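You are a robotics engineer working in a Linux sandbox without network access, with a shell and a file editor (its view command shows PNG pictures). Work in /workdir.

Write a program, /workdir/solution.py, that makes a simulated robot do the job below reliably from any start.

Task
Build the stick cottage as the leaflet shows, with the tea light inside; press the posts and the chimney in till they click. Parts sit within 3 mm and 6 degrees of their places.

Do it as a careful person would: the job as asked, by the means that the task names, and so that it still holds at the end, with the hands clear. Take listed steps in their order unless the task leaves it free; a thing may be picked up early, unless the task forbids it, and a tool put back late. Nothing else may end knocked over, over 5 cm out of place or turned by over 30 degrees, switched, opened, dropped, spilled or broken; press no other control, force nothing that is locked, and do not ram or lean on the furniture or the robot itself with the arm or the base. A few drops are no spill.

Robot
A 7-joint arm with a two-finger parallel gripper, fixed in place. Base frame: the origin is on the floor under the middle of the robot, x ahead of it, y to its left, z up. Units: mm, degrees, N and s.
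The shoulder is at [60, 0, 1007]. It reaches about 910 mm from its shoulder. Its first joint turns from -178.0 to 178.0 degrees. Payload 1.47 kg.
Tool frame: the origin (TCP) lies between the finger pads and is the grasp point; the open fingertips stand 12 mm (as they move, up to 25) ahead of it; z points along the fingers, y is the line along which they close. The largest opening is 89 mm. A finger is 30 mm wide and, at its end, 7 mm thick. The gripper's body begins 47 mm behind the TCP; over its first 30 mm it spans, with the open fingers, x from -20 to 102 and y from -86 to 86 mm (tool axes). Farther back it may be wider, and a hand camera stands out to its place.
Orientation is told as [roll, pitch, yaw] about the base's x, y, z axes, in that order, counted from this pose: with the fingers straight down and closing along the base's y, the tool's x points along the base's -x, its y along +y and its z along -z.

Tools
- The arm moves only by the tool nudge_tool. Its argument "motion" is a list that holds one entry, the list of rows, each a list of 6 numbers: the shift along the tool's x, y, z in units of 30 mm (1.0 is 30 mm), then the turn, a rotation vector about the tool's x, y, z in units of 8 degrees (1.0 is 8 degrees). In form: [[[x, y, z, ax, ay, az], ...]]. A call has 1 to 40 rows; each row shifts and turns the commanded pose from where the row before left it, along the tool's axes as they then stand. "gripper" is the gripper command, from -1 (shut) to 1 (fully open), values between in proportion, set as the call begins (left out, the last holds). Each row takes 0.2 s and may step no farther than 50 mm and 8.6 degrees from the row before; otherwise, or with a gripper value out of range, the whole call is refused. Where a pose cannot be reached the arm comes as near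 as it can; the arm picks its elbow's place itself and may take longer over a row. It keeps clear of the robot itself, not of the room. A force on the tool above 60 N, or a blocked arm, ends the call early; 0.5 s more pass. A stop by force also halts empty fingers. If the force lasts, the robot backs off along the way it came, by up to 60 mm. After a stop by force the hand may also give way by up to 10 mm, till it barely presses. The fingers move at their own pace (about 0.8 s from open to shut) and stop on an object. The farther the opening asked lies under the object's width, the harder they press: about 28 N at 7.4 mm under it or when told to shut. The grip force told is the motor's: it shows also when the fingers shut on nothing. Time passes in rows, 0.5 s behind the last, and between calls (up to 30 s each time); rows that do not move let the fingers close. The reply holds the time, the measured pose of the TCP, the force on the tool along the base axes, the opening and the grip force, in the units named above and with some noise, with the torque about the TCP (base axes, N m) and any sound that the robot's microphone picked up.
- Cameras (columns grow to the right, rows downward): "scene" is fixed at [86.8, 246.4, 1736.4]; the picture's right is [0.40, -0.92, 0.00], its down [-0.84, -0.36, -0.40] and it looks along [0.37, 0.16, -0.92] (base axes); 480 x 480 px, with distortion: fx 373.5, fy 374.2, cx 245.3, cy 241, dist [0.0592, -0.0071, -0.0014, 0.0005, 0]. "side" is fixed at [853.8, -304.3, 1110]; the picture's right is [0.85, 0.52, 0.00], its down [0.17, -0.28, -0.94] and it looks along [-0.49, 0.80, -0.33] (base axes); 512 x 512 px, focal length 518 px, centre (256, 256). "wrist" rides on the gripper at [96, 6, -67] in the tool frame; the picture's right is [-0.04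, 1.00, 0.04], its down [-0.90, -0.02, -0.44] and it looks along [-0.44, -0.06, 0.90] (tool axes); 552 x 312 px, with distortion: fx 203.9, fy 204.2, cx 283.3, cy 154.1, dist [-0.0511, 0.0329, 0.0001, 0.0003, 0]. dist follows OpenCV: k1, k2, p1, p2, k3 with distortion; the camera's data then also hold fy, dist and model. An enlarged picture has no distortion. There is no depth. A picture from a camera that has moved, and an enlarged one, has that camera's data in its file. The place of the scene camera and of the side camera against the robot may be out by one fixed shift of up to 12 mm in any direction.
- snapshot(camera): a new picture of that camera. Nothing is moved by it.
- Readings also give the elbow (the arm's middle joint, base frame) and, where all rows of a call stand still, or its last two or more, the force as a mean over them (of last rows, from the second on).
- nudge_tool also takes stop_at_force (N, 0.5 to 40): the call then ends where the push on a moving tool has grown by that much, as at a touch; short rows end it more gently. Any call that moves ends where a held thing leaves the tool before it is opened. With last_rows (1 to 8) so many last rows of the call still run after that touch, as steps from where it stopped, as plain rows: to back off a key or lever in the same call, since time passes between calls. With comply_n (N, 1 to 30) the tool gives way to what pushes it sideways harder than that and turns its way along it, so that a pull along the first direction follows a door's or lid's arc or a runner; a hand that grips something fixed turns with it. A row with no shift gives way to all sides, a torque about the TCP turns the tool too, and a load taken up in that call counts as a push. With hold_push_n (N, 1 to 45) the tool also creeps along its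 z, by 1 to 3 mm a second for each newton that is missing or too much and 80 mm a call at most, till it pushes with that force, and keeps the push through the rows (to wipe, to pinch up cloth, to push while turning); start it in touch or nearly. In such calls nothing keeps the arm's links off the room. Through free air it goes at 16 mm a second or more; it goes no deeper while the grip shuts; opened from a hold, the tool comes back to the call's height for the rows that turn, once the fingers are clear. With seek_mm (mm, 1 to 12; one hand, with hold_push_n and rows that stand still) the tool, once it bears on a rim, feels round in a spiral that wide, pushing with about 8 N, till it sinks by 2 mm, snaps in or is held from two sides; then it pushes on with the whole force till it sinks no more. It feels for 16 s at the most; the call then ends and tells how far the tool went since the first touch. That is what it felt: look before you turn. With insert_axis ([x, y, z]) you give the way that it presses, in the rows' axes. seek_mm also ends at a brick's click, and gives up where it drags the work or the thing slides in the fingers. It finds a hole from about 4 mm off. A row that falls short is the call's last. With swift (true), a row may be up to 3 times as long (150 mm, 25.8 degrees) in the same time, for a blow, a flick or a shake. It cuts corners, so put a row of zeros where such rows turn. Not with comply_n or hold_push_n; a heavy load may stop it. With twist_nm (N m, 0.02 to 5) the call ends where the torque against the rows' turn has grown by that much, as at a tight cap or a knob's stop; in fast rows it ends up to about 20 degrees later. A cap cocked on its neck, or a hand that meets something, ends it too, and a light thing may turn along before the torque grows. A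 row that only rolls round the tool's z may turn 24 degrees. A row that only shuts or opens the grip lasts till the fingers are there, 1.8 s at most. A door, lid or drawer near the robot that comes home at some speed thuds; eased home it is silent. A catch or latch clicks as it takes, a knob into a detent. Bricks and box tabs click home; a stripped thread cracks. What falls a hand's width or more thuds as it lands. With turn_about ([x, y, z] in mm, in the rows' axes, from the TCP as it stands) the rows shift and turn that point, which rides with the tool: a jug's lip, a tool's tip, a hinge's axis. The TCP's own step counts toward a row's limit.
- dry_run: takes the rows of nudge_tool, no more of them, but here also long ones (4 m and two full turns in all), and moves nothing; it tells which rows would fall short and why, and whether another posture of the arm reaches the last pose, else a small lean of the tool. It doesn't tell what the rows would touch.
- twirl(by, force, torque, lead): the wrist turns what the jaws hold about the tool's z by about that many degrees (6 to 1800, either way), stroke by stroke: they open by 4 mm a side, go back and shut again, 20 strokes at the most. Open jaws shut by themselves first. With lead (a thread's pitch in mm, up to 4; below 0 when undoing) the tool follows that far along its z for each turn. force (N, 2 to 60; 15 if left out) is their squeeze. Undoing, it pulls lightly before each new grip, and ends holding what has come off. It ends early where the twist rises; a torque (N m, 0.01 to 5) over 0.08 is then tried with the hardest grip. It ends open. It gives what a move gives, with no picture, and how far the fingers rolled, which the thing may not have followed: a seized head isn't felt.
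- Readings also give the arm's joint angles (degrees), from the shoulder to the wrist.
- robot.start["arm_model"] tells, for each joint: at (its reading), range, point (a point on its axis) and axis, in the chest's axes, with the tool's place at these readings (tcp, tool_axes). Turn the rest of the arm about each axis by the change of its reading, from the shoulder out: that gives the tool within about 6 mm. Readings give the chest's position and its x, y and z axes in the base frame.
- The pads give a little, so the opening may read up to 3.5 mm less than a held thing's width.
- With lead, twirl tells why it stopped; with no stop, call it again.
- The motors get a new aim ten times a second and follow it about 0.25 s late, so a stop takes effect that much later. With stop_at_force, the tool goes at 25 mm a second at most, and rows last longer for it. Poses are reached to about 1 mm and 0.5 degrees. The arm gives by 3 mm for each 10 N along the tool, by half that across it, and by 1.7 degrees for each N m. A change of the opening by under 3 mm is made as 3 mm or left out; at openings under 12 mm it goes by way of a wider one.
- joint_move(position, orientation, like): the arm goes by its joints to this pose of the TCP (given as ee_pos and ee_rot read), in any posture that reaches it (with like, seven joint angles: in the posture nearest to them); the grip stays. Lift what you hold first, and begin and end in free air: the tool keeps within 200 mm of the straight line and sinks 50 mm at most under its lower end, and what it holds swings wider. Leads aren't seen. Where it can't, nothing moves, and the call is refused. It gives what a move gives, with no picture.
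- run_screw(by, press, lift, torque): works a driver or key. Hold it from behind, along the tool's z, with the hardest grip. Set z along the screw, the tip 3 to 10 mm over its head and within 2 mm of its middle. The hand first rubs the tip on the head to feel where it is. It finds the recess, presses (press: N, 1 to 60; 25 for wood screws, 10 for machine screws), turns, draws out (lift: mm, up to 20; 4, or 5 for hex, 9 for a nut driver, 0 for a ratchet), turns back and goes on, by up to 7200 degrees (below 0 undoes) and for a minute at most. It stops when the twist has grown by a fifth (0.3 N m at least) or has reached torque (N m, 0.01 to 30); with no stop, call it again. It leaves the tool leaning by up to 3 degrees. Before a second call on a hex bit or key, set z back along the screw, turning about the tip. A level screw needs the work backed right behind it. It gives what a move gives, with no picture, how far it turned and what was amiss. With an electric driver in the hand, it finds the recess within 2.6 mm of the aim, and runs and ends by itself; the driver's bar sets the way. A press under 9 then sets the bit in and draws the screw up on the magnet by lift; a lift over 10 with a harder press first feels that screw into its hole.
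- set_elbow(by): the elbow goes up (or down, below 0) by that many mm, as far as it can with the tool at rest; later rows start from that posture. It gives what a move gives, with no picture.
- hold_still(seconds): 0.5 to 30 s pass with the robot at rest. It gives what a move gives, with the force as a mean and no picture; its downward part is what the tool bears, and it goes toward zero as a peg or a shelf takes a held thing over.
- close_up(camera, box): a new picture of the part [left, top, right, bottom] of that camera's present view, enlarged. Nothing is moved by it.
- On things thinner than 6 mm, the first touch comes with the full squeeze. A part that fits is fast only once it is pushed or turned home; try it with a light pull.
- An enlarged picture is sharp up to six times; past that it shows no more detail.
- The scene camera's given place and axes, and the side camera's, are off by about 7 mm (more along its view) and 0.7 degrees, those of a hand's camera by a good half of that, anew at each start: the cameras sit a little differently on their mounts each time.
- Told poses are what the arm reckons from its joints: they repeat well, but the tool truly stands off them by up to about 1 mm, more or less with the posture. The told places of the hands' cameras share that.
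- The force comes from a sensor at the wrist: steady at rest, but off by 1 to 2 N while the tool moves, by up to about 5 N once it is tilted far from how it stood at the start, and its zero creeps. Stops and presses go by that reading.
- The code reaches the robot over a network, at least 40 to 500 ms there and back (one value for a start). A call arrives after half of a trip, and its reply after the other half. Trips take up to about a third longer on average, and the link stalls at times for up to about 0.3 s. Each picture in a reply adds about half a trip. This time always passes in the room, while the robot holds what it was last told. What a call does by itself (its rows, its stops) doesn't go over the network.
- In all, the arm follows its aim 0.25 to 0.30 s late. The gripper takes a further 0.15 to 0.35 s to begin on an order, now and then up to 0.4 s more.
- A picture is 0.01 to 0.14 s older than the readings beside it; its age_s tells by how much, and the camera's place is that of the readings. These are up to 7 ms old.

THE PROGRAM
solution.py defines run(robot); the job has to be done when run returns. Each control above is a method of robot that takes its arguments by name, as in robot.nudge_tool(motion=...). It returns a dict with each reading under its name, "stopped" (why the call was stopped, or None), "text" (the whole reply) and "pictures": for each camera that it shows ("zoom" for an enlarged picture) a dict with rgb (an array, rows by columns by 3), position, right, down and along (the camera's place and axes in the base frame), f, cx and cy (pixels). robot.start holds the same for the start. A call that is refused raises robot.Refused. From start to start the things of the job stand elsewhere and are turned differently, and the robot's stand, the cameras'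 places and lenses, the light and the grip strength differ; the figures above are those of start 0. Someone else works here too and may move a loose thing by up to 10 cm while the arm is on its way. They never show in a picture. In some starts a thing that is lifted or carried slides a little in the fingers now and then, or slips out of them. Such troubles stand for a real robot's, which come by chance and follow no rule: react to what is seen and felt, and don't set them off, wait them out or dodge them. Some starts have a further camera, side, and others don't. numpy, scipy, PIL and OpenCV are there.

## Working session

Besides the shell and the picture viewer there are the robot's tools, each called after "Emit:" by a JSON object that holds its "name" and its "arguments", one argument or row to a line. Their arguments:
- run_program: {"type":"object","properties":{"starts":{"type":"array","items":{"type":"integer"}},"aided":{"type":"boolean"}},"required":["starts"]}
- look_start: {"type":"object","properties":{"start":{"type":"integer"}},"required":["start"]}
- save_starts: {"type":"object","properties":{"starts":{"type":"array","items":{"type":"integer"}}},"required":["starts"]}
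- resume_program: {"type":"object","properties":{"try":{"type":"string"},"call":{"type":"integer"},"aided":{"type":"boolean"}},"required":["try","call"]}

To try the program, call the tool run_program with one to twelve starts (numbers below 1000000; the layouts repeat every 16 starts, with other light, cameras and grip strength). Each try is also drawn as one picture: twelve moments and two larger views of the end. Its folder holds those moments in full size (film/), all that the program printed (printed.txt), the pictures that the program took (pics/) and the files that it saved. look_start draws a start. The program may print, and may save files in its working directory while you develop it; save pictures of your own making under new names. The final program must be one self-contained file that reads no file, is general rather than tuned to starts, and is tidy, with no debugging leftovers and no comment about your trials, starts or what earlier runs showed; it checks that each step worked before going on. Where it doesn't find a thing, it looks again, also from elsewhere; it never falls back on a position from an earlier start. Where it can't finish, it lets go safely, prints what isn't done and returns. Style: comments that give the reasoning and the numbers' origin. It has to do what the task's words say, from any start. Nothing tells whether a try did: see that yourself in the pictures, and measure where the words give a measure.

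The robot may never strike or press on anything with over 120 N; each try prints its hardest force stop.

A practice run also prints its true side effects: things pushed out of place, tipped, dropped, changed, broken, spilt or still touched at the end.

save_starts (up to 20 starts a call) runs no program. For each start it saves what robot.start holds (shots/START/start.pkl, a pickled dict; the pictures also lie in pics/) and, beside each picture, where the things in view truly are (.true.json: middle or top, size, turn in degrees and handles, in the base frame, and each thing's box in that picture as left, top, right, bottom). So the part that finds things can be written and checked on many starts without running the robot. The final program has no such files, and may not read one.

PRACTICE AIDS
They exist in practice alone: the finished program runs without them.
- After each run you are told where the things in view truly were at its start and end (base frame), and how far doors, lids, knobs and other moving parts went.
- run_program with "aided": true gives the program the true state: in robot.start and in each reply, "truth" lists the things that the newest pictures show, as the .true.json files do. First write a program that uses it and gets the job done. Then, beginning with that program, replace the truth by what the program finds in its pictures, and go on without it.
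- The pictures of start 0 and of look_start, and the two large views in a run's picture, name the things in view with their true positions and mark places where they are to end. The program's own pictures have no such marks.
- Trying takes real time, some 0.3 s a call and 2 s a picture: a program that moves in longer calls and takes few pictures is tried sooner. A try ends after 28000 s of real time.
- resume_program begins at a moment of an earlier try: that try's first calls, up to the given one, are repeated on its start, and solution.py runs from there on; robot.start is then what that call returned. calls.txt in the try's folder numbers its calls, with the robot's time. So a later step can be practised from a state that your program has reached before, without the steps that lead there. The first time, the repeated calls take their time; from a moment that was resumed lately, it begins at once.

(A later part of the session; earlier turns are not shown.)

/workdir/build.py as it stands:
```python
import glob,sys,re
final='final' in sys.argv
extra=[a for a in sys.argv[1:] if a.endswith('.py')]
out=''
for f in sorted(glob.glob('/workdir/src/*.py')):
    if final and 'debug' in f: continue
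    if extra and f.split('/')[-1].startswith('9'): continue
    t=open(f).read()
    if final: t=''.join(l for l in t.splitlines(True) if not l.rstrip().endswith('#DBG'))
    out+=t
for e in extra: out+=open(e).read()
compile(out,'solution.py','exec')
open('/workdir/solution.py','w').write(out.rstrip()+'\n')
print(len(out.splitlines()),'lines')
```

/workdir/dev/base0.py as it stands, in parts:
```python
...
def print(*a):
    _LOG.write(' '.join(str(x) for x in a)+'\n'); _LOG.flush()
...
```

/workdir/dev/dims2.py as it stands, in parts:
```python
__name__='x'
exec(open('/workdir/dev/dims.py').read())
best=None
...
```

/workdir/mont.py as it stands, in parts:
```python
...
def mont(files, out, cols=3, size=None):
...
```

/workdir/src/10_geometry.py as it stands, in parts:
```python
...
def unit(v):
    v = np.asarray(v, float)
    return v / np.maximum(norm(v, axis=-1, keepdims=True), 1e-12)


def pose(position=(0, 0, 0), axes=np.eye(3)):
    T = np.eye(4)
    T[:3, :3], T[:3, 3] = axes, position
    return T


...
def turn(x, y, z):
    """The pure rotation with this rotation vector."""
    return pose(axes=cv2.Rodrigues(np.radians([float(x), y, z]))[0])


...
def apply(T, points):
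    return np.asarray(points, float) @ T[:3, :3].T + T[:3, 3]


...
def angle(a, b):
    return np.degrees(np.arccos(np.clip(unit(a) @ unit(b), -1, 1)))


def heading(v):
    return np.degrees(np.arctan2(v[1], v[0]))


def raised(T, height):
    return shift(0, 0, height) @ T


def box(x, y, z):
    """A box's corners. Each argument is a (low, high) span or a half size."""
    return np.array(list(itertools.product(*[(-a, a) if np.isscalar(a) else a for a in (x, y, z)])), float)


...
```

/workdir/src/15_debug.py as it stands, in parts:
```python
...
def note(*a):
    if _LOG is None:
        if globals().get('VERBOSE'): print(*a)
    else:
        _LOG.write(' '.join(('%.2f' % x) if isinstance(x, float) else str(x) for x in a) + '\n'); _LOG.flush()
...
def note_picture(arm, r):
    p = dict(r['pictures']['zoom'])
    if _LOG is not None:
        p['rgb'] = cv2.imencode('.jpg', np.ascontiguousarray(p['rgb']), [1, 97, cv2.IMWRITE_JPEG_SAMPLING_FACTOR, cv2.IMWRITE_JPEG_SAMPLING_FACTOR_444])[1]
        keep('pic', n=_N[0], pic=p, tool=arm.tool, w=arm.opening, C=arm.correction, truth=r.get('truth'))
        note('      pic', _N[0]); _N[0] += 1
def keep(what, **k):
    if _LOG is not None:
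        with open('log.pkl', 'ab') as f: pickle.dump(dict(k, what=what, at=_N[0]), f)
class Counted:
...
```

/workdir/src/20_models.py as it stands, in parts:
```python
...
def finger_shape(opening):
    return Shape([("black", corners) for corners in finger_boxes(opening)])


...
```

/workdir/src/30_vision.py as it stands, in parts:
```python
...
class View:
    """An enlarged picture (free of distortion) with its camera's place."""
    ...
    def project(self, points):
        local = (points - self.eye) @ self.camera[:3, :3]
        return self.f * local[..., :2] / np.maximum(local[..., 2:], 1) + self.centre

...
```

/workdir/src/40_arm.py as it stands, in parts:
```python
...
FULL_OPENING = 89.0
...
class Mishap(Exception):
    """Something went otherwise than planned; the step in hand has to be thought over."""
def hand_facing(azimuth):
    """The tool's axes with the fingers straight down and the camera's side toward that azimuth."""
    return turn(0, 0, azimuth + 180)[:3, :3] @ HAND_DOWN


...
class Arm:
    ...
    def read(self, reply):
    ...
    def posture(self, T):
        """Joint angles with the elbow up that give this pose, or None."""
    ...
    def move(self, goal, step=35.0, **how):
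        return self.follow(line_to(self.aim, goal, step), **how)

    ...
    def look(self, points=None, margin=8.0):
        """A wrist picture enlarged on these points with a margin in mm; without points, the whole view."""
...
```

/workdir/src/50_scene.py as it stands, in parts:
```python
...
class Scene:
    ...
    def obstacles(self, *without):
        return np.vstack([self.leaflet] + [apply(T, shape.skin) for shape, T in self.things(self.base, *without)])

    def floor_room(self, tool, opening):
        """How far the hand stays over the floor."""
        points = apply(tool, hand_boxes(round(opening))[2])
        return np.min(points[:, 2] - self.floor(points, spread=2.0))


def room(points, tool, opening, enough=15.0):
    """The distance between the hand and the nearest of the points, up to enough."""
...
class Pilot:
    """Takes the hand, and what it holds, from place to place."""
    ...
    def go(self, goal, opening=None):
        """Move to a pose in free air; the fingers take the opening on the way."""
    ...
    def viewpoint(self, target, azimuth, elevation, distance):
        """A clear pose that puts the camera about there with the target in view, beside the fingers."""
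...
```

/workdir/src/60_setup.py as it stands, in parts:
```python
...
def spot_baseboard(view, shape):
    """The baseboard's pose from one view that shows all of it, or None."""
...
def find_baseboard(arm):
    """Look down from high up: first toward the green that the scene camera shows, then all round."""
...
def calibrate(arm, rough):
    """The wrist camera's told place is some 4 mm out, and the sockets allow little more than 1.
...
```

```bash
cd /workdir && cat src/50_scene.py src/60_setup.py dev/e4.py dev/lib.py mont.py tr.py
```

```text
# ----------------------------------------------------------------------------
# What stands where, and how the hand gets about without touching it.
# ----------------------------------------------------------------------------


@dataclass(eq=False)
class Part:
    name: str
    shape: Shape
    kind: "Kind" = None
    pose: np.ndarray = None   # None while it isn't known where the part is
    seated: bool = False

    @property
    def middle(self):
        return apply(self.pose, self.shape.middle)

    @property
    def corners(self):
        return apply(self.pose, self.shape.corners)


class Scene:
    def __init__(self, base_pose, scale):
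        self.scale = scale
        self.base = Part("baseboard", baseboard_shape(scale), pose=base_pose, seated=True)
        self.kit = base_pose @ shift(0, -20 * scale, -16 * scale)   # stops hold the baseboard there
        self.holders = Part("holders", holders_shape(scale), pose=self.kit)
        self.levels = base_pose[2, 3] - scale * np.array([25, 16, 0])   # table, kit board, baseboard
        self.parts = []
        # The leaflet leans back behind the kit board; this sheet lies before it wherever it stands there.
        x, z = (a.ravel() for a in np.meshgrid(np.arange(-290, 291, 10), np.arange(0, 291, 10)))
        self.leaflet = apply(self.kit, np.c_[x, 185 + 0.45 * z, z])

    def floor(self, points, spread=0.0):
        """The height of the table, kit board or baseboard under each point."""
        height = np.full(len(points), self.levels[0])
        for T, half, level in ((self.kit, (440, 160), self.levels[1]), (self.base.pose, (95, 110), self.levels[2])):
            height[np.all(np.abs(apply(inv(T), points)[:, :2]) < self.scale * np.array(half) + spread, axis=1)] = level
        return height

    def things(self, *without):
        """(shape, pose) of all that is known, as it may hide things in a picture."""
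        return [(p.shape, p.pose) for p in (self.base, self.holders, *self.parts)
                if p.pose is not None and p not in without]

    def obstacles(self, *without):
        return np.vstack([self.leaflet] + [apply(T, shape.skin) for shape, T in self.things(self.base, *without)])

    def floor_room(self, tool, opening):
        """How far the hand stays over the floor."""
        points = apply(tool, hand_boxes(round(opening))[2])
        return np.min(points[:, 2] - self.floor(points, spread=2.0))


def room(points, tool, opening, enough=15.0):
    """The distance between the hand and the nearest of the points, up to enough."""
    middles, halves, edges = hand_boxes(round(opening))
    points = points[points[:, 2] > (edges @ tool[2, :3]).min() + tool[2, 3] - enough]
    local = (points - tool[:3, 3]) @ tool[:3, :3]
    local = local[np.all((local > edges.min(0) - enough) & (local < edges.max(0) + enough), axis=1)]
    if not len(local):
        return enough
    outside = np.maximum(np.abs(local[:, None] - middles) - halves, 0)
    return min(enough, np.sqrt(np.einsum("ijk,ijk->ij", outside, outside).min()))


class Pilot:
    """Takes the hand, and what it holds, from place to place."""

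    def __init__(self, arm, scene):
        self.arm, self.scene = arm, scene
        self.held, self.in_hand = None, None   # the part in the fingers and its pose in the tool frame

    def crossing(self, start, goal, q_start, q_goal):
        """A straight way on which the hand turns as the joints would turn it, so that the wrist
        goes round on the side where it has room. It starts and ends gently."""
        shares = np.linspace(0, 1, 13)
        turns = [self.arm.chain(q_start + (q_goal - q_start) * share)[0] for share in shares]
        miss = offset(turns[0], start)[3:], offset(turns[-1], goal)[3:]
        marks = [pose(start[:3, 3] + (goal - start)[:3, 3] * share,
                      (turn(*(miss[0] * (1 - share) + miss[1] * share)) @ T)[:3, :3]) for share, T in zip(shares, turns)]
        rows = np.cumsum([0] + [max(d / 40, a / 7.5, 1e-3) for d, a in map(gap, marks, marks[1:])])
        n = int(rows[-1]) + 2
        paces = np.r_[0.5, np.ones(n - 2), 0.5]
        at = np.interp(np.cumsum(paces) / paces.sum() * rows[-1], rows, np.arange(13))
        return [nudged(marks[i], offset(marks[i], marks[i + 1]) * (a - i)) for a in at for i in [min(int(a), 11)]]

    def route(self, start, q_start, goal, opening, held=None, in_hand=None):
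        """The lowest way (up, across, down) that passes 12 mm clear of everything, or None.
        Carrying low keeps a fall short, should the part slip out."""
        scene, points = self.scene, self.scene.obstacles(held)
        tree = cKDTree(points) if held else None

        def clear(T, margin):
            if scene.floor_room(T, opening) < margin or room(points, T, opening) < margin:
                return False
            if not held:
                return True
            skin = apply(T @ in_hand, held.shape.skin[::3])
            return (np.min(skin[:, 2] - scene.floor(skin, spread=margin)) > 0.6 * margin
                    and tree.query(skin, distance_upper_bound=margin)[0].min() > 0.8 * margin)

        def column_clear(T, top):
            return all(room(points, raised(T, h), opening) > 2 for h in np.arange(12, top - T[2, 3], 12))

        lowest = max(start[2, 3], goal[2, 3])
        for level in np.arange(lowest, max(lowest + 1, scene.levels[0] + 380), 15):
            a, b = raised(start, level - start[2, 3]), raised(goal, level - goal[2, 3])
            q_a = q_start if level - start[2, 3] < 1 else self.arm.posture(a)
            q_b = self.arm.posture(b)
            if level == lowest and q_b is None:   # far out, the arm reaches less high: slope down to the goal
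                b, q_b = goal, self.arm.posture(goal)
            if level == lowest and q_a is None:
                a = start
            elif q_a is None:
                continue
            if q_b is None or not (clear(a, 10) and clear(b, 10)):
                continue
            across = self.crossing(a, b, q_start, q_b)
            dense = [T for p, q in zip([a] + across, across) for T in line_to(p, q, 12, 4)]
            if all(clear(T, 12) for T in dense[:-1]) and column_clear(start, a[2, 3]) and column_clear(goal, b[2, 3]):
                return line_to(start, a) + across + line_to(b, goal, 30)
        return None

    def go(self, goal, opening=None):
        """Move to a pose in free air; the fingers take the opening on the way."""
        arm = self.arm
        widest = max(arm.opening, opening or 0)
        way = self.route(arm.aim, arm.joints, goal, widest, self.held, self.in_hand)
        if way is None or not arm.can_follow(way):
            note('   no direct way', way is None)  #DBG
            self.go_round(goal, widest)
            way = self.route(arm.aim, arm.joints, goal, widest, self.held, self.in_hand)
            if way is None or not arm.can_follow(way):
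                raise Mishap("there is no clear way for the arm")
        arm.follow(way, rest=1, opening=opening)

    def go_round(self, goal, opening):
        """Take up the goal's posture by the joints, high over the kit and at an easy reach."""
        arm = self.arm

        def aloft(T):
            wrist = T[:3, 3] - 247 * T[:3, 2]
            for reach in (450, 550, 380, 620):
                spot = arm.shoulder + reach * unit((wrist - arm.shoulder) * (1, 1, 0)) + 247 * T[:3, 2]
                high = pose((*spot[:2], self.scene.levels[0] + 340), T[:3, :3])
                if (q := arm.posture(high)) is not None:
                    return high, q
            raise Mishap("there is no clear way for the arm")

        if arm.aim[2, 3] < self.scene.levels[0] + 320:
            way = self.route(arm.aim, arm.joints, aloft(arm.aim)[0], opening, self.held, self.in_hand)
            if way is None:
                raise Mishap("there is no clear way up for the arm")
            arm.follow(way, rest=0)
        arm.swing(*aloft(goal))

    def viewpoint(self, target, azimuth, elevation, distance):
        """A clear pose that puts the camera about there with the target in view, beside the fingers."""
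        arm, points = self.arm, self.scene.obstacles()
        for aside, higher, farther in ((0, 0, 1), (20, 5, 1), (-20, 5, 1), (0, 12, 1.2), (45, 8, 1.1), (-45, 8, 1.1),
                                       (0, 20, 1.5), (90, 10, 1.3), (-90, 10, 1.3), (180, 0, 1.4)):
            sight = -(turn(0, 0, azimuth + aside) @ turn(0, -elevation - higher, 0))[:3, 0]
            options = []
            for facing in np.arange(0, 360, 45) + azimuth + aside:
                R = hand_facing(facing)
                # In the tool's axes the camera sees well from 0 to 32 degrees toward the fingers, 20 to the sides.
                local = sight @ R
                wanted = R @ unit([np.clip(local[0] / local[2], -0.62, -0.15), np.clip(local[1] / local[2], -0.36, 0.36), 1])
                lean = angle(wanted, sight)
                R = turn(*(unit(np.cross(wanted, sight)) * lean))[:3, :3] @ R
                T = pose(target - sight * distance * farther - R @ arm.mount[:3, 3], R)
                if self.scene.floor_room(T, FULL_OPENING) > 20 and room(points, T, FULL_OPENING, 20) >= 20:
                    if (q := arm.posture(T)) is not None and q[3] > 46:
                        options.append((np.abs(q - arm.joints).max() + 3 * lean, T))
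            if options:
                return min(options, key=lambda option: option[0])[1]
        raise Mishap("the camera can't be brought to look there")

    def look_from(self, points, azimuth, elevation, distance, margin=8.0):
        target = (points.min(0) + points.max(0)) / 2
        self.go(self.viewpoint(target, azimuth, elevation, distance), FULL_OPENING)
        return self.arm.look(points, margin)

    def outward(self, point):
        """The azimuth from the robot to that point."""
        return heading(point - self.arm.shoulder)


# ----------------------------------------------------------------------------
# Finding the baseboard, and setting the wrist camera right on it.
# ----------------------------------------------------------------------------

USUAL_SCALE = 0.955   # a first guess only: kits differ by a few percent


def largest_patch(view, colour):
    contours = cv2.findContours((view.mask(colour) > 0.5).astype(np.uint8), cv2.RETR_EXTERNAL, cv2.CHAIN_APPROX_NONE)[0]
    return max(contours, key=cv2.contourArea)[:, 0].astype(float) if contours else None


def spot_baseboard(view, shape):
    """The baseboard's pose from one view that shows all of it, or None."""
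    patch = largest_patch(view, "green")
    if patch is None or len(patch) < 100:
        return None
    # Laid on any level plane the patch is a rectangle; its size there tells how far down the true plane is.
    level = view.on_level(patch, view.eye[2] - 300)
    middle, sides, yaw = cv2.minAreaRect(level[:, :2].astype(np.float32))
    stretch = np.sum((shape.high - shape.low)[:2]) / max(sum(sides), 1)
    middle = view.eye + (np.array([*middle, view.eye[2] - 300]) - view.eye) * stretch
    fits = [fit(shape, pose(middle) @ turn(0, 0, yaw + quarter), [view], slack=(10, 10, 20, 1, 1, 5),
                reaches=(8, 4, 2, 1)) for quarter in (0, 90, 180, 270)]
    T, share = max(fits, key=lambda f: f[1])
    note('baseboard', T[:3, 3], [round(f[1], 2) for f in fits])  #DBG
    return T if share > 0.65 else None


def find_baseboard(arm):
    """Look down from high up: first toward the green that the scene camera shows, then all round."""
    size = arm.robot.start["pictures"]["scene"]["rgb"].shape
    overview = View(arm.robot.close_up(camera="scene", box=[0, 0, size[1], size[0]])["pictures"]["zoom"])
    patch = largest_patch(overview, "green")
    pixel = overview.size / 2 if patch is None else patch.mean(0)
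    toward = heading(overview.on_level(pixel, arm.shoulder[2] - 260)[0] - arm.shoulder)   # at about a table's height
    shape = baseboard_shape(USUAL_SCALE)
    for aside, reach in itertools.product((0, -35, 35, -70, 70), (440, 330)):
        azimuth = toward + aside
        place = arm.shoulder + turn(0, 0, azimuth)[:3, 0] * reach + 120 * UP
        T = pose(place, hand_facing(azimuth)) @ turn(0, 20, 0)   # tipped so that the camera looks down
        if (q := arm.posture(T)) is not None:
            arm.swing(T, q)
            found = spot_baseboard(arm.look(), shape)
            if found is not None:
                return pose(found[:3, 3]) @ turn(0, 0, heading(found[:3, 0]))
    raise Mishap("the baseboard is nowhere to be seen")


def calibrate(arm, rough):
    """The wrist camera's told place is some 4 mm out, and the sockets allow little more than 1.
    Views of the baseboard from all round give its true place, the baseboard's pose and the kit's scale."""
    scene = Scene(rough, USUAL_SCALE)
    pilot, shape = Pilot(arm, scene), scene.base.shape
    matches = []
    # The distances keep the fingertips over the tallest parts, which aren't located yet.
    for aside, elevation, distance in ((0, 85, 300), (-55, 66, 270), (-115, 66, 270), (-90, 50, 310), (-90, 86, 270),
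                                       (0, 68, 260), (90, 86, 270), (90, 50, 310), (115, 66, 270)):
        view = pilot.look_from(scene.base.corners, pilot.outward(rough[:3, 3]) + aside, elevation, distance, 18)
        T = spot_baseboard(view, shape)
        if T is not None:
            line = outline(view, shape, T, spacing=4)
            found, quality = find_edges(view, line, T, 2)
            matches.append((view, line, found, quality * norm(view.eye - T[:3, 3]) / view.f))
    if len(matches) < 5:
        raise Mishap("the baseboard shows too badly to measure it")
    # Unknowns, with how far each may be expected off: the baseboard's pose, the camera's, the scale.
    spread = np.array([30, 30, 30, 0.01, 0.01, 5, 4, 4, 4, 0.5, 0.5, 0.5, 0.05])

    def misses(x):
        T, correction, rows = nudged(rough, x[:6]), nudged(np.eye(4), x[6:12]), []
        for view, line, found, weight in matches:
            view.camera = view.told @ correction
            rows.append(np.sum((view.project(apply(T, line.points * (1 + x[12]))) - found) * line.normals, 1) * weight)
        return np.r_[np.concatenate(rows) / 0.3, x / spread]

    x = least_squares(misses, np.zeros(13), x_scale=spread).x
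    x = least_squares(misses, x, x_scale=spread, loss="soft_l1").x
    note('calibration', x, 'scale', USUAL_SCALE * (1 + x[12]), 'mad', 0.3 * np.median(np.abs(misses(x))), nudged(rough, x[:6])[:3, 3])  #DBG
    arm.correction = nudged(np.eye(4), x[6:12])
    return Scene(nudged(rough, x[:6]), USUAL_SCALE * (1 + x[12]))


def run(robot):
    robot=Counted(robot)
    try:
        arm=Arm(robot)
        scene=calibrate(arm,find_baseboard(arm)); pilot=Pilot(arm,scene); s=scene.scale
        keep('scene',base=scene.base.pose,scale=s)
        yaw=heading(scene.kit[:3,0])
        for side in (-1,1):
            pts=apply(scene.kit,(box(190,190,(0,90))+(280*side,-10,0))*s)
            for az,el in ((-90,62),(-90+side*-75,60),(-90+side*50,72),(90,85)):
                try: pilot.look_from(pts,yaw+az,el,350,0)
                except Mishap as e: note('MISHAP',e)
        pilot.go(pilot.viewpoint(apply(scene.kit,[0,310,130]),yaw-90,42,380))
        arm.look(apply(scene.kit,box(200,(230,230),(0,0))).tolist()+apply(scene.kit,box(200,(370,370),(240,240))).tolist(),0)
    except Exception: note(traceback.format_exc())
import glob,pickle,sys,os,time
sys.path.insert(0,'/workdir')
from mont import mont
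for _f in sorted(glob.glob('/workdir/src/[1-8]*.py')): exec(compile(open(_f).read(),_f,'exec'))
np.set_printoptions(suppress=True,linewidth=200,precision=2)
def draw(view,things,others=(),k=2,im=None,all_edges=False,col=(255,0,0)):
    if im is None: im=cv2.resize(np.clip(view.rgb,0,255).astype(np.uint8)[...,::-1],None,fx=k,fy=k,interpolation=cv2.INTER_CUBIC)
    for i,(sh,T) in enumerate(things):
        o=outline(view,sh,T,list(others)+things[:i]+things[i+1:],spacing=3)
        for p in view.project(apply(T,o.points)):
            q=(p+.5)*k-.5; cv2.circle(im,(int(round(q[0])),int(round(q[1]))),1 if k>1 else 0,col,-1)
    return im
import sys, cv2, numpy as np
def mont(files, out, cols=3, size=None):
    ims=[cv2.imread(f) if isinstance(f,str) else f for f in files]
    if size: ims=[cv2.resize(i,(size,int(i.shape[0]*size/i.shape[1])),interpolation=cv2.INTER_AREA if size<i.shape[1] else cv2.INTER_CUBIC) for i in ims]
    h=max(i.shape[0] for i in ims); w=max(i.shape[1] for i in ims)
    rows=(len(ims)+cols-1)//cols
    M=np.zeros((rows*h,cols*w,3),np.uint8)
    for k,i in enumerate(ims):
        M[k//cols*h:k//cols*h+i.shape[0],k%cols*w:k%cols*w+i.shape[1]]=i
    cv2.imwrite(out,M)
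if __name__=='__main__':
    out=sys.argv[1]; cols=int(sys.argv[2]); size=int(sys.argv[3])
    mont(sys.argv[4:],out,cols,size or None)
import json,glob,sys
def truth(s):
    out={}
    for f in glob.glob(f'shots/{s}/pics/*.true.json'):
        for t in json.load(open(f))['things']:
            out[(t['name'],tuple(t.get('centre',t.get('top',[]))))]=t
    return sorted(out.values(),key=lambda t:t['name'])
if __name__=='__main__':
    from collections import defaultdict
    D=defaultdict(list)
    for s in range(16):
        for t in truth(s): D[t['name']].append((s,t))
    for n in D:
        print(n)
        for s,t in D[n]:
            if n in('chimney','battery tea light','stick roof','door panel') or t['tilt']>0 : print('  ',s,[int(x) for x in t['centre']],[int(x) for x in t['size']],int(t['yaw']),t['tilt'],[int(x) for x in t['foot_top_z']], [k for k in t if k not in('name','centre','size','yaw','tilt','foot_top_z','box')] or '')
        print('   sizes',set(tuple(t['size']) for s,t in D[n]), len(D[n]))
```

```bash
cd /workdir && ls runs runs/007_start4 runs/007_start4/pics | head -80; cat runs/007_start4/log.txt | cut -c1-220 | head -70; ls start0/pics
```

```text
runs:
002_start0
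004_start0
005_start0
006_start0
007_start13
007_start4

runs/007_start4:
calls.txt
film
film.png
log.pkl
log.txt
pics
printed.txt
solution.py

runs/007_start4/pics:
000_scene.json
000_scene.png
000_side.json
000_side.png
000_wrist.json
000_wrist.png
001_zoom.json
001_zoom.png
003_zoom.json
003_zoom.png
007_zoom.json
007_zoom.png
010_zoom.json
010_zoom.png
014_zoom.json
014_zoom.png
017_zoom.json
017_zoom.png
021_zoom.json
021_zoom.png
024_zoom.json
024_zoom.png
027_zoom.json
027_zoom.png
031_zoom.json
031_zoom.png
035_zoom.json
035_zoom.png
038_zoom.json
038_zoom.png
042_zoom.json
042_zoom.png
045_zoom.json
045_zoom.png
049_zoom.json
049_zoom.png
053_zoom.json
053_zoom.png
056_zoom.json
056_zoom.png
060_zoom.json
060_zoom.png
063_zoom.json
063_zoom.png
067_zoom.json
067_zoom.png
      .0 t0/0 [295.2, 292.8, 1042.0] [0.0, 0.0, 0.0] F [0. 0. 0.] w 88.90 q [50, -20, 0, 124, 0, 75, -129]  
      .2 t4/3 [332.1, 346.0, 1126.9] [-0.2, 20.0, -128.2] F [ 0.4  0.2 -0.4] w 88.90 q [51, -22, 0, 119, 0, 63, 0]  
      pic 0
baseboard [434.93 502.97 737.3 ] [np.float64(0.28), np.float64(0.51), np.float64(0.12), np.float64(0.86)]
      .5 t7/5 [405.5, 458.0, 961.2] [-0.1, 3.4, -126.8] F [0.1 0.3 0.1] w 88.90 q [50, 17, 2, 96, 0, 62, 0]  
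      pic 1
baseboard [433.44 500.1  740.41] [np.float64(0.14), np.float64(0.54), np.float64(0.13), np.float64(0.93)]
      .8 t10/7 [486.8, 439.9, 914.2] [-0.1, -0.1, -136.5] F [ 0.1 -0.1  0. ] w 88.90 q [48, 30, -3, 84, 1, 65, 1]  
      pic 2
baseboard [431.1  500.39 741.75] [np.float64(0.29), np.float64(0.48), np.float64(0.09), np.float64(0.92)]
      .11 t12/9 [419.0, 376.2, 904.3] [-4.5, 7.1, -155.2] F [0.2 0.1 0. ] w 88.90 q [50, 8, -4, 120, 3, 43, 18]  
      pic 3
baseboard [430.97 502.73 741.31] [np.float64(0.33), np.float64(0.51), np.float64(0.1), np.float64(0.83)]
      .14 t15/11 [510.7, 385.4, 905.5] [-8.4, -0.2, -176.8] F [ 0.4  0.  -0.1] w 88.90 q [44, 23, -7, 97, 12, 54, 28]  
      pic 4
baseboard [428.08 503.88 741.56] [np.float64(0.24), np.float64(0.44), np.float64(0.12), np.float64(0.77)]
      .17 t18/14 [374.7, 477.6, 929.0] [0.1, 5.5, -172.2] F [ 0.  -0.2 -0.1] w 88.90 q [61, 18, -3, 100, -3, 57, 52]  
      pic 5
baseboard [431.14 502.05 741.03] [np.float64(0.27), np.float64(0.51), np.float64(0.25), np.float64(0.93)]
      .20 t20/16 [411.2, 565.7, 907.8] [0.0, 0.2, -171.7] F [ 0.2 -0.1  0. ] w 88.90 q [60, 43, -3, 64, 2, 72, 48]  
      pic 6
baseboard [430.58 500.67 741.74] [np.float64(0.22), np.float64(0.46), np.float64(0.14), np.float64(0.94)]
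      .23 t23/17 [351.3, 500.1, 921.6] [-0.1, 11.1, -170.9] F [ 0.2 -0.3 -0.3] w 88.90 q [68, 18, -6, 103, -8, 52, 58]  
      pic 7
baseboard [432.12 501.64 740.64] [np.float64(0.12), np.float64(0.52), np.float64(0.27), np.float64(0.9)]
      .26 t26/20 [257.3, 542.6, 902.1] [20.3, 5.3, -120.5] F [ 0.1 -0.5 -0.3] w 88.90 q [76, 24, 1, 96, -24, 62, 30]  
      pic 8
baseboard [437.42 498.6  742.42] [np.float64(0.22), np.float64(0.46), np.float64(0.27), np.float64(0.75)]
      .29 t29/22 [325.1, 450.0, 904.2] [4.5, 7.2, -98.2] F [ 0.2 -0.1 -0.1] w 88.90 q [55, 8, 5, 120, -3, 43, -19]  
      pic 9
baseboard [437.21 500.54 741.76] [np.float64(0.1), np.float64(0.45), np.float64(0.31), np.float64(0.86)]
calibration [-0.65  0.89 10.25 -0.01  0.04 -0.16 -1.17 -1.61 -3.58  0.04 -0.12  0.16 -0.02] scale 0.94 mad 0.18 [434.28 503.86 747.55]
      .32 t33/25 [177.8, 491.8, 1013.6] [8.4, 6.8, -35.6] F [ 0.2 -0.1 -0.1] w 88.90 q [60, -2, 14, 114, 4, 57, -71]  
      pic 10
      .35 t37/28 [363.9, 567.5, 1008.1] [10.5, 6.6, 39.7] F [ 0.  -0.1  0.5] w 88.90 q [51, 41, 11, 51, 4, 89, -158]  
      pic 11
      .38 t41/31 [167.7, 594.8, 1045.2] [0.1, -0.3, -45.1] F [0.3 0.  0.1] w 88.90 q [80, 27, 0, 67, 0, 85, -55]  
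      pic 12
      .41 t44/33 [244.1, 598.1, 1054.6] [0.3, 5.1, -85.1] F [0.1 0.1 0.1] w 88.90 q [76, 27, -6, 66, 4, 81, -24]  
      pic 13
      .44 t50/37 [462.6, 243.4, 1012.6] [-8.3, 6.9, 135.8] F [ 0.1  0.  -0.1] w 88.90 q [62, -9, -27, 121, -11, 58, 83]  
      pic 14
      .47 t54/40 [424.2, 354.5, 986.1] [5.0, 26.6, -148.6] F [ 0.2  0.  -0.4] w 88.90 q [73, -8, -25, 130, -27, 35, 37]  
      pic 15
      .50 t58/43 [567.1, 251.8, 1045.8] [0.1, 0.1, 145.1] F [-0.  -0.   0.2] w 88.90 q [54, 20, -35, 80, 11, 82, 53]  
      pic 16
      .53 t61/45 [561.3, 325.2, 1054.1] [0.3, 5.1, -174.6] F [ 0.1 -0.2 -0.1] w 88.90 q [54, 22, -26, 76, 7, 78, 22]  
      pic 17
      .56 t64/47 [406.2, 586.4, 1055.1] [-28.2, 3.9, 132.6] F [ 0.1  0.1 -0.8] w 88.90 q [86, 23, -29, 84, 0, 48, 108]  
      pic 18
000_scene.json
000_scene.png
000_side.json
000_side.png
000_wrist.json
000_wrist.png
```

View /workdir/start0/pics/000_scene.png

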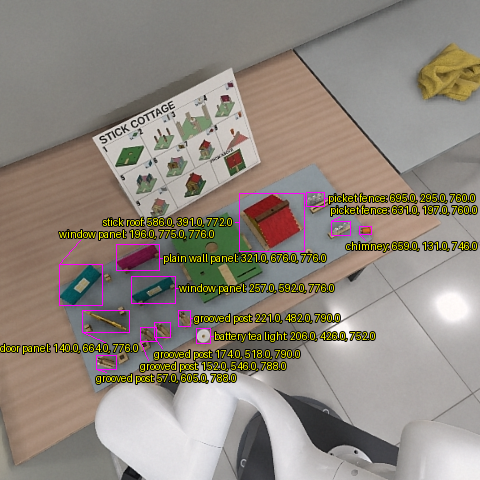

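```bash
cd /workdir && cat >> dev/lib.py <<'EOF'
def records(d):
    out=[]
    with open(d+'/log.pkl','rb') as f:
        while True:
            try: out.append(pickle.load(f))
            except EOFError: break
    return out
def view_of(r,C=None):
    p=dict(r['pic']); p['rgb']=cv2.imdecode(p['rgb'],1)
    v=View(p,r['C'] if C is None else C,[(finger_shape(round(r['w'])),r['tool'])]); v.raw=p['rgb']; v.tool=r['tool']; v.truth=r.get('truth'); v.w=r['w']
    return v
def rundir(n,s): return '/workdir/runs/%03d_start%d'%(n,s)
def pics(d): return [r for r in records(d) if r['what']=='pic']
EOF
cat > dev/show.py <<'EOF'
# usage: show.py rundir cols i j k ...
import sys; sys.path.insert(0,'/workdir/dev')
from lib import *
d=glob.glob('/workdir/runs/'+sys.argv[1])[0]; P=pics(d)
idx=[]
for a in sys.argv[3:]:
    if '-' in a[1:]: x,y=a.split('-'); idx+=list(range(int(x),min(int(y)+1,len(P))))
    else: idx.append(int(a))
ims=[]
for i in idx:
    im=np.ascontiguousarray(view_of(P[i]).raw[...,::-1]); cv2.putText(im,str(i),(5,20),0,.7,(0,0,255),2); ims.append(im)
mont(ims,'/workdir/v/show.png',int(sys.argv[2]))
EOF
python3 dev/show.py 007_start4 3 10-18
```

```text
(no output)
```

View /workdir/v/show.png

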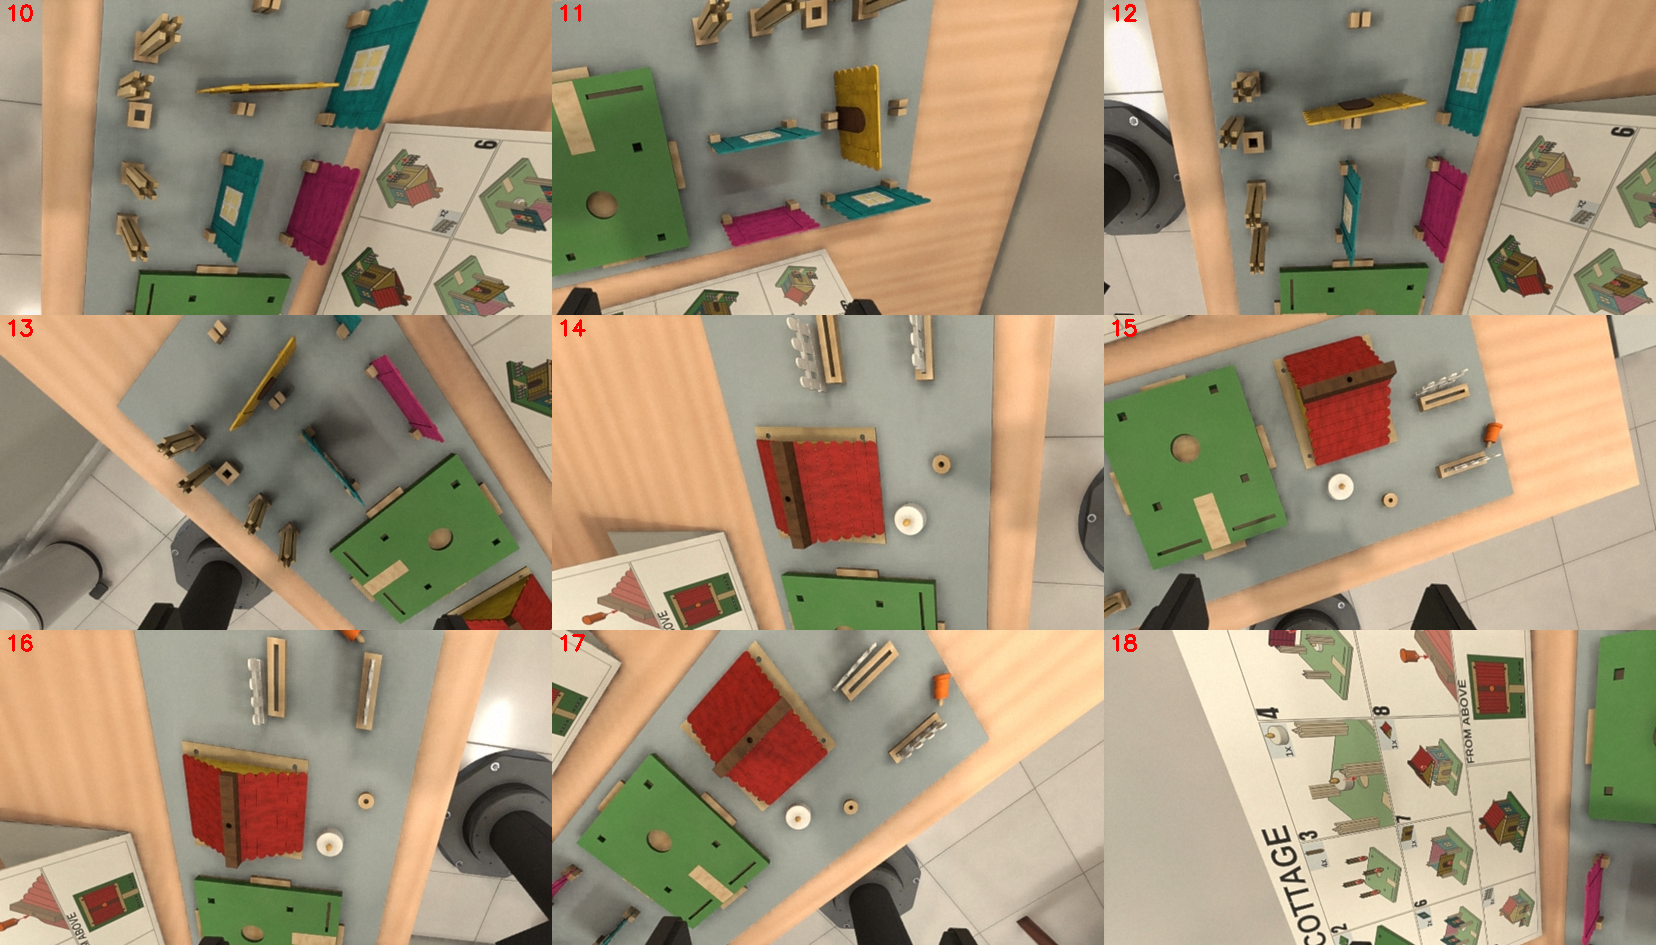

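```bash
cd /workdir && python3 - <<'EOF'
import sys; sys.path.insert(0,'dev')
from lib import *
P=pics(rundir(7,4))
print([(round(p['pic']['f']),p['pic']['cx'],p['pic']['cy']) for p in P])
print({k:v for k,v in P[0]['pic'].items() if k!='rgb'})
st=pickle.load(open('shots/4/start.pkl','rb')); print(st['arm_model']['range'])
print(P[12]['truth'][:2] if isinstance(P[12]['truth'],list) else P[12]['truth'])
EOF
grep close_up runs/007_start4/calls.txt | cut -c1-150 | tail -10
```

```text
[(209, 269.1, 166.1), (400, 254.7, 298.2), (322, 413.6, 251.3), (334, 427.8, 261.0), (296, 376.7, 190.7), (342, 300.7, 257.5), (294, 189.6, 228.2), (334, 259.3, 251.2), (382, 111.7, 294.0), (314, 135.4, 246.8), (319, 120.5, 251.7), (287, 163.4, 226.1), (318, 167.3, 245.5), (295, 300.1, 224.7), (318, 409.3, 248.1), (258, 202.5, 203.3), (312, 357.8, 239.6), (293, 255.8, 223.5), (312, 401.9, 244.3)]
{'position': array([ 364.5,  392.8, 1213.1]), 'right': array([ 0.82, -0.58,  0.  ]), 'down': array([-0.57, -0.8 ,  0.18]), 'along': array([-0.11, -0.15, -0.98]), 'f': 209.3, 'cx': 269.1, 'cy': 166.1, 'age_s': 0.057}
[[-175.0, 175.0], [-116.0, 118.0], [-175.0, 175.0], [-3.0, 181.0], [-175.0, 175.0], [-95.0, 178.0], [-175.0, 175.0]]
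[{'name': 'plain wall panel', 'centre': [344.0, 689.0, 769.0], 'size': [106.0, 5.0, 74.0], 'yaw': -40.0, 'tilt': 0, 'foot_top_z': [732.0, 807.0]}, {'name': 'window panel', 'centre': [236.0, 780.0, 769.0], 'size': [106.0, 5.0, 74.0], 'yaw': -40.0, 'tilt': 0, 'foot_top_z': [732.0, 807.0]}]
30 28.7 s close_up
33 33.1 s close_up
36 37.2 s close_up
39 41.4 s close_up
42 44.4 s close_up
45 50.1 s close_up
48 54.1 s close_up
51 58.1 s close_up
54 61.0 s close_up
57 64.4 s close_up
```

```bash
cd /workdir && python3 - <<'EOF'
import re
s=open('src/50_scene.py').read()
a=s.index('    def viewpoint('); b=s.index('    def outward(')
s=s[:a]+'''    def viewpoint(self, target, azimuth, elevation, distance, centred=False, facing=None):
        """A clear pose that puts the camera about there with the target in view, beside the fingers."""
        arm, points = self.arm, self.scene.obstacles()
        # Slopes of the sight line in the tool's axes: the picture's middle lies at 0.49 toward the fingers.
        low, high = ((-0.55, -0.12), (-0.35, 0.12)) if centred else ((-0.62, -0.36), (-0.2, 0.36))
        for aside, higher, farther in ((0, 0, 1), (20, 5, 1), (-20, 5, 1), (0, 12, 1.2), (45, 8, 1.1), (-45, 8, 1.1),
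                                       (0, 20, 1.5), (90, 10, 1.3), (-90, 10, 1.3), (180, 0, 1.4)):
            sight = -(turn(0, 0, azimuth + aside) @ turn(0, -elevation - higher, 0))[:3, 0]
            options = []
            for side in np.arange(0, 360, 45) + azimuth + aside if facing is None else [facing]:
                R = hand_facing(side)
                local = sight @ R
                wanted = R @ unit([*np.clip(local[:2] / local[2], low, high), 1])
                lean = angle(wanted, sight)
                R = turn(*(unit(np.cross(wanted, sight)) * lean))[:3, :3] @ R
                T = pose(target - sight * distance * farther - R @ arm.mount[:3, 3], R)
                if self.scene.floor_room(T, FULL_OPENING) > 20 and room(points, T, FULL_OPENING, 20) >= 20:
                    if (q := arm.posture(T)) is not None and q[3] > 46:
                        options.append((np.abs(q - arm.joints).max() + 3 * lean, T))
            if options:
                return min(options, key=lambda option: option[0])[1]
        raise Mishap("the camera can't be brought to look there")

'''+s[b:]
open('src/50_scene.py','w').write(s)

s=open('src/60_setup.py').read()
a=s.index('    # The distances keep'); b=s.index('        T = spot_baseboard(view, shape)\n        if T is not None:\n            line')
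s=s[:a]+'''    # The hand turns and tips from view to view. The distances keep the fingertips over the tallest parts.
    outward = pilot.outward(rough[:3, 3])
    for facing, aside, elevation, distance in ((0, 0, 85, 300), (-60, -60, 64, 270), (-125, -125, 64, 270),
                                               (-100, -100, 48, 320), (-80, -80, 88, 270), (0, 0, 64, 270),
                                               (80, 80, 88, 270), (100, 100, 48, 320), (125, 125, 64, 270)):
        pilot.go(pilot.viewpoint(rough[:3, 3], outward + aside, elevation, distance, True, outward + facing))
        view = arm.look(scene.base.corners, 18)
'''+s[b:]
open('src/60_setup.py','w').write(s)
EOF
cat > dev/e4.py <<'EOF'
def run(robot):
    robot=Counted(robot)
    try:
        arm=Arm(robot)
        scene=calibrate(arm,find_baseboard(arm)); pilot=Pilot(arm,scene); s=scene.scale
        keep('scene',base=scene.base.pose,scale=s,start={k:v for k,v in robot.start.items() if k!='pictures'},lens=dict(arm.lens))
        yaw=heading(scene.kit[:3,0])
        for side in (-1,1):
            c=apply(scene.kit,np.array([290*side,-20,30])*s)
            for az in (0,90,180,270):
                try:
                    pilot.go(pilot.viewpoint(c,yaw+90-side*(az-45),62,340,True)); arm.look()
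                except Mishap as e: note('MISHAP',e)
        sc=robot.start['pictures']['scene']; v=View(sc)
        px=v.project(apply(scene.kit,np.vstack([box(230,(200,200),(0,0)),box(230,(400,400),(270,270))])))
        lo,hi=np.clip(px.min(0),0,480),np.clip(px.max(0),0,480)
        r=robot.close_up(camera='scene',box=[int(x) for x in (*lo,*hi)]); note_picture(arm,r)
        for at in ((0,75),(50,-60)):
            p=apply(scene.base.pose,[at[0]*s,at[1]*s,24.4])
            T=pose(p,hand_facing(pilot.outward(p)))
            pilot.go(raised(T,150),0); arm.move(raised(T,7)); arm.move(raised(T,-6),step=2,touch=3)
            note('TOUCH',arm.tool[2,3]-T[2,3],arm.force[2]); arm.move(raised(T,150))
    except Exception: note(traceback.format_exc())
EOF
python3 build.py dev/e4.py
```

```text
946 lines
```

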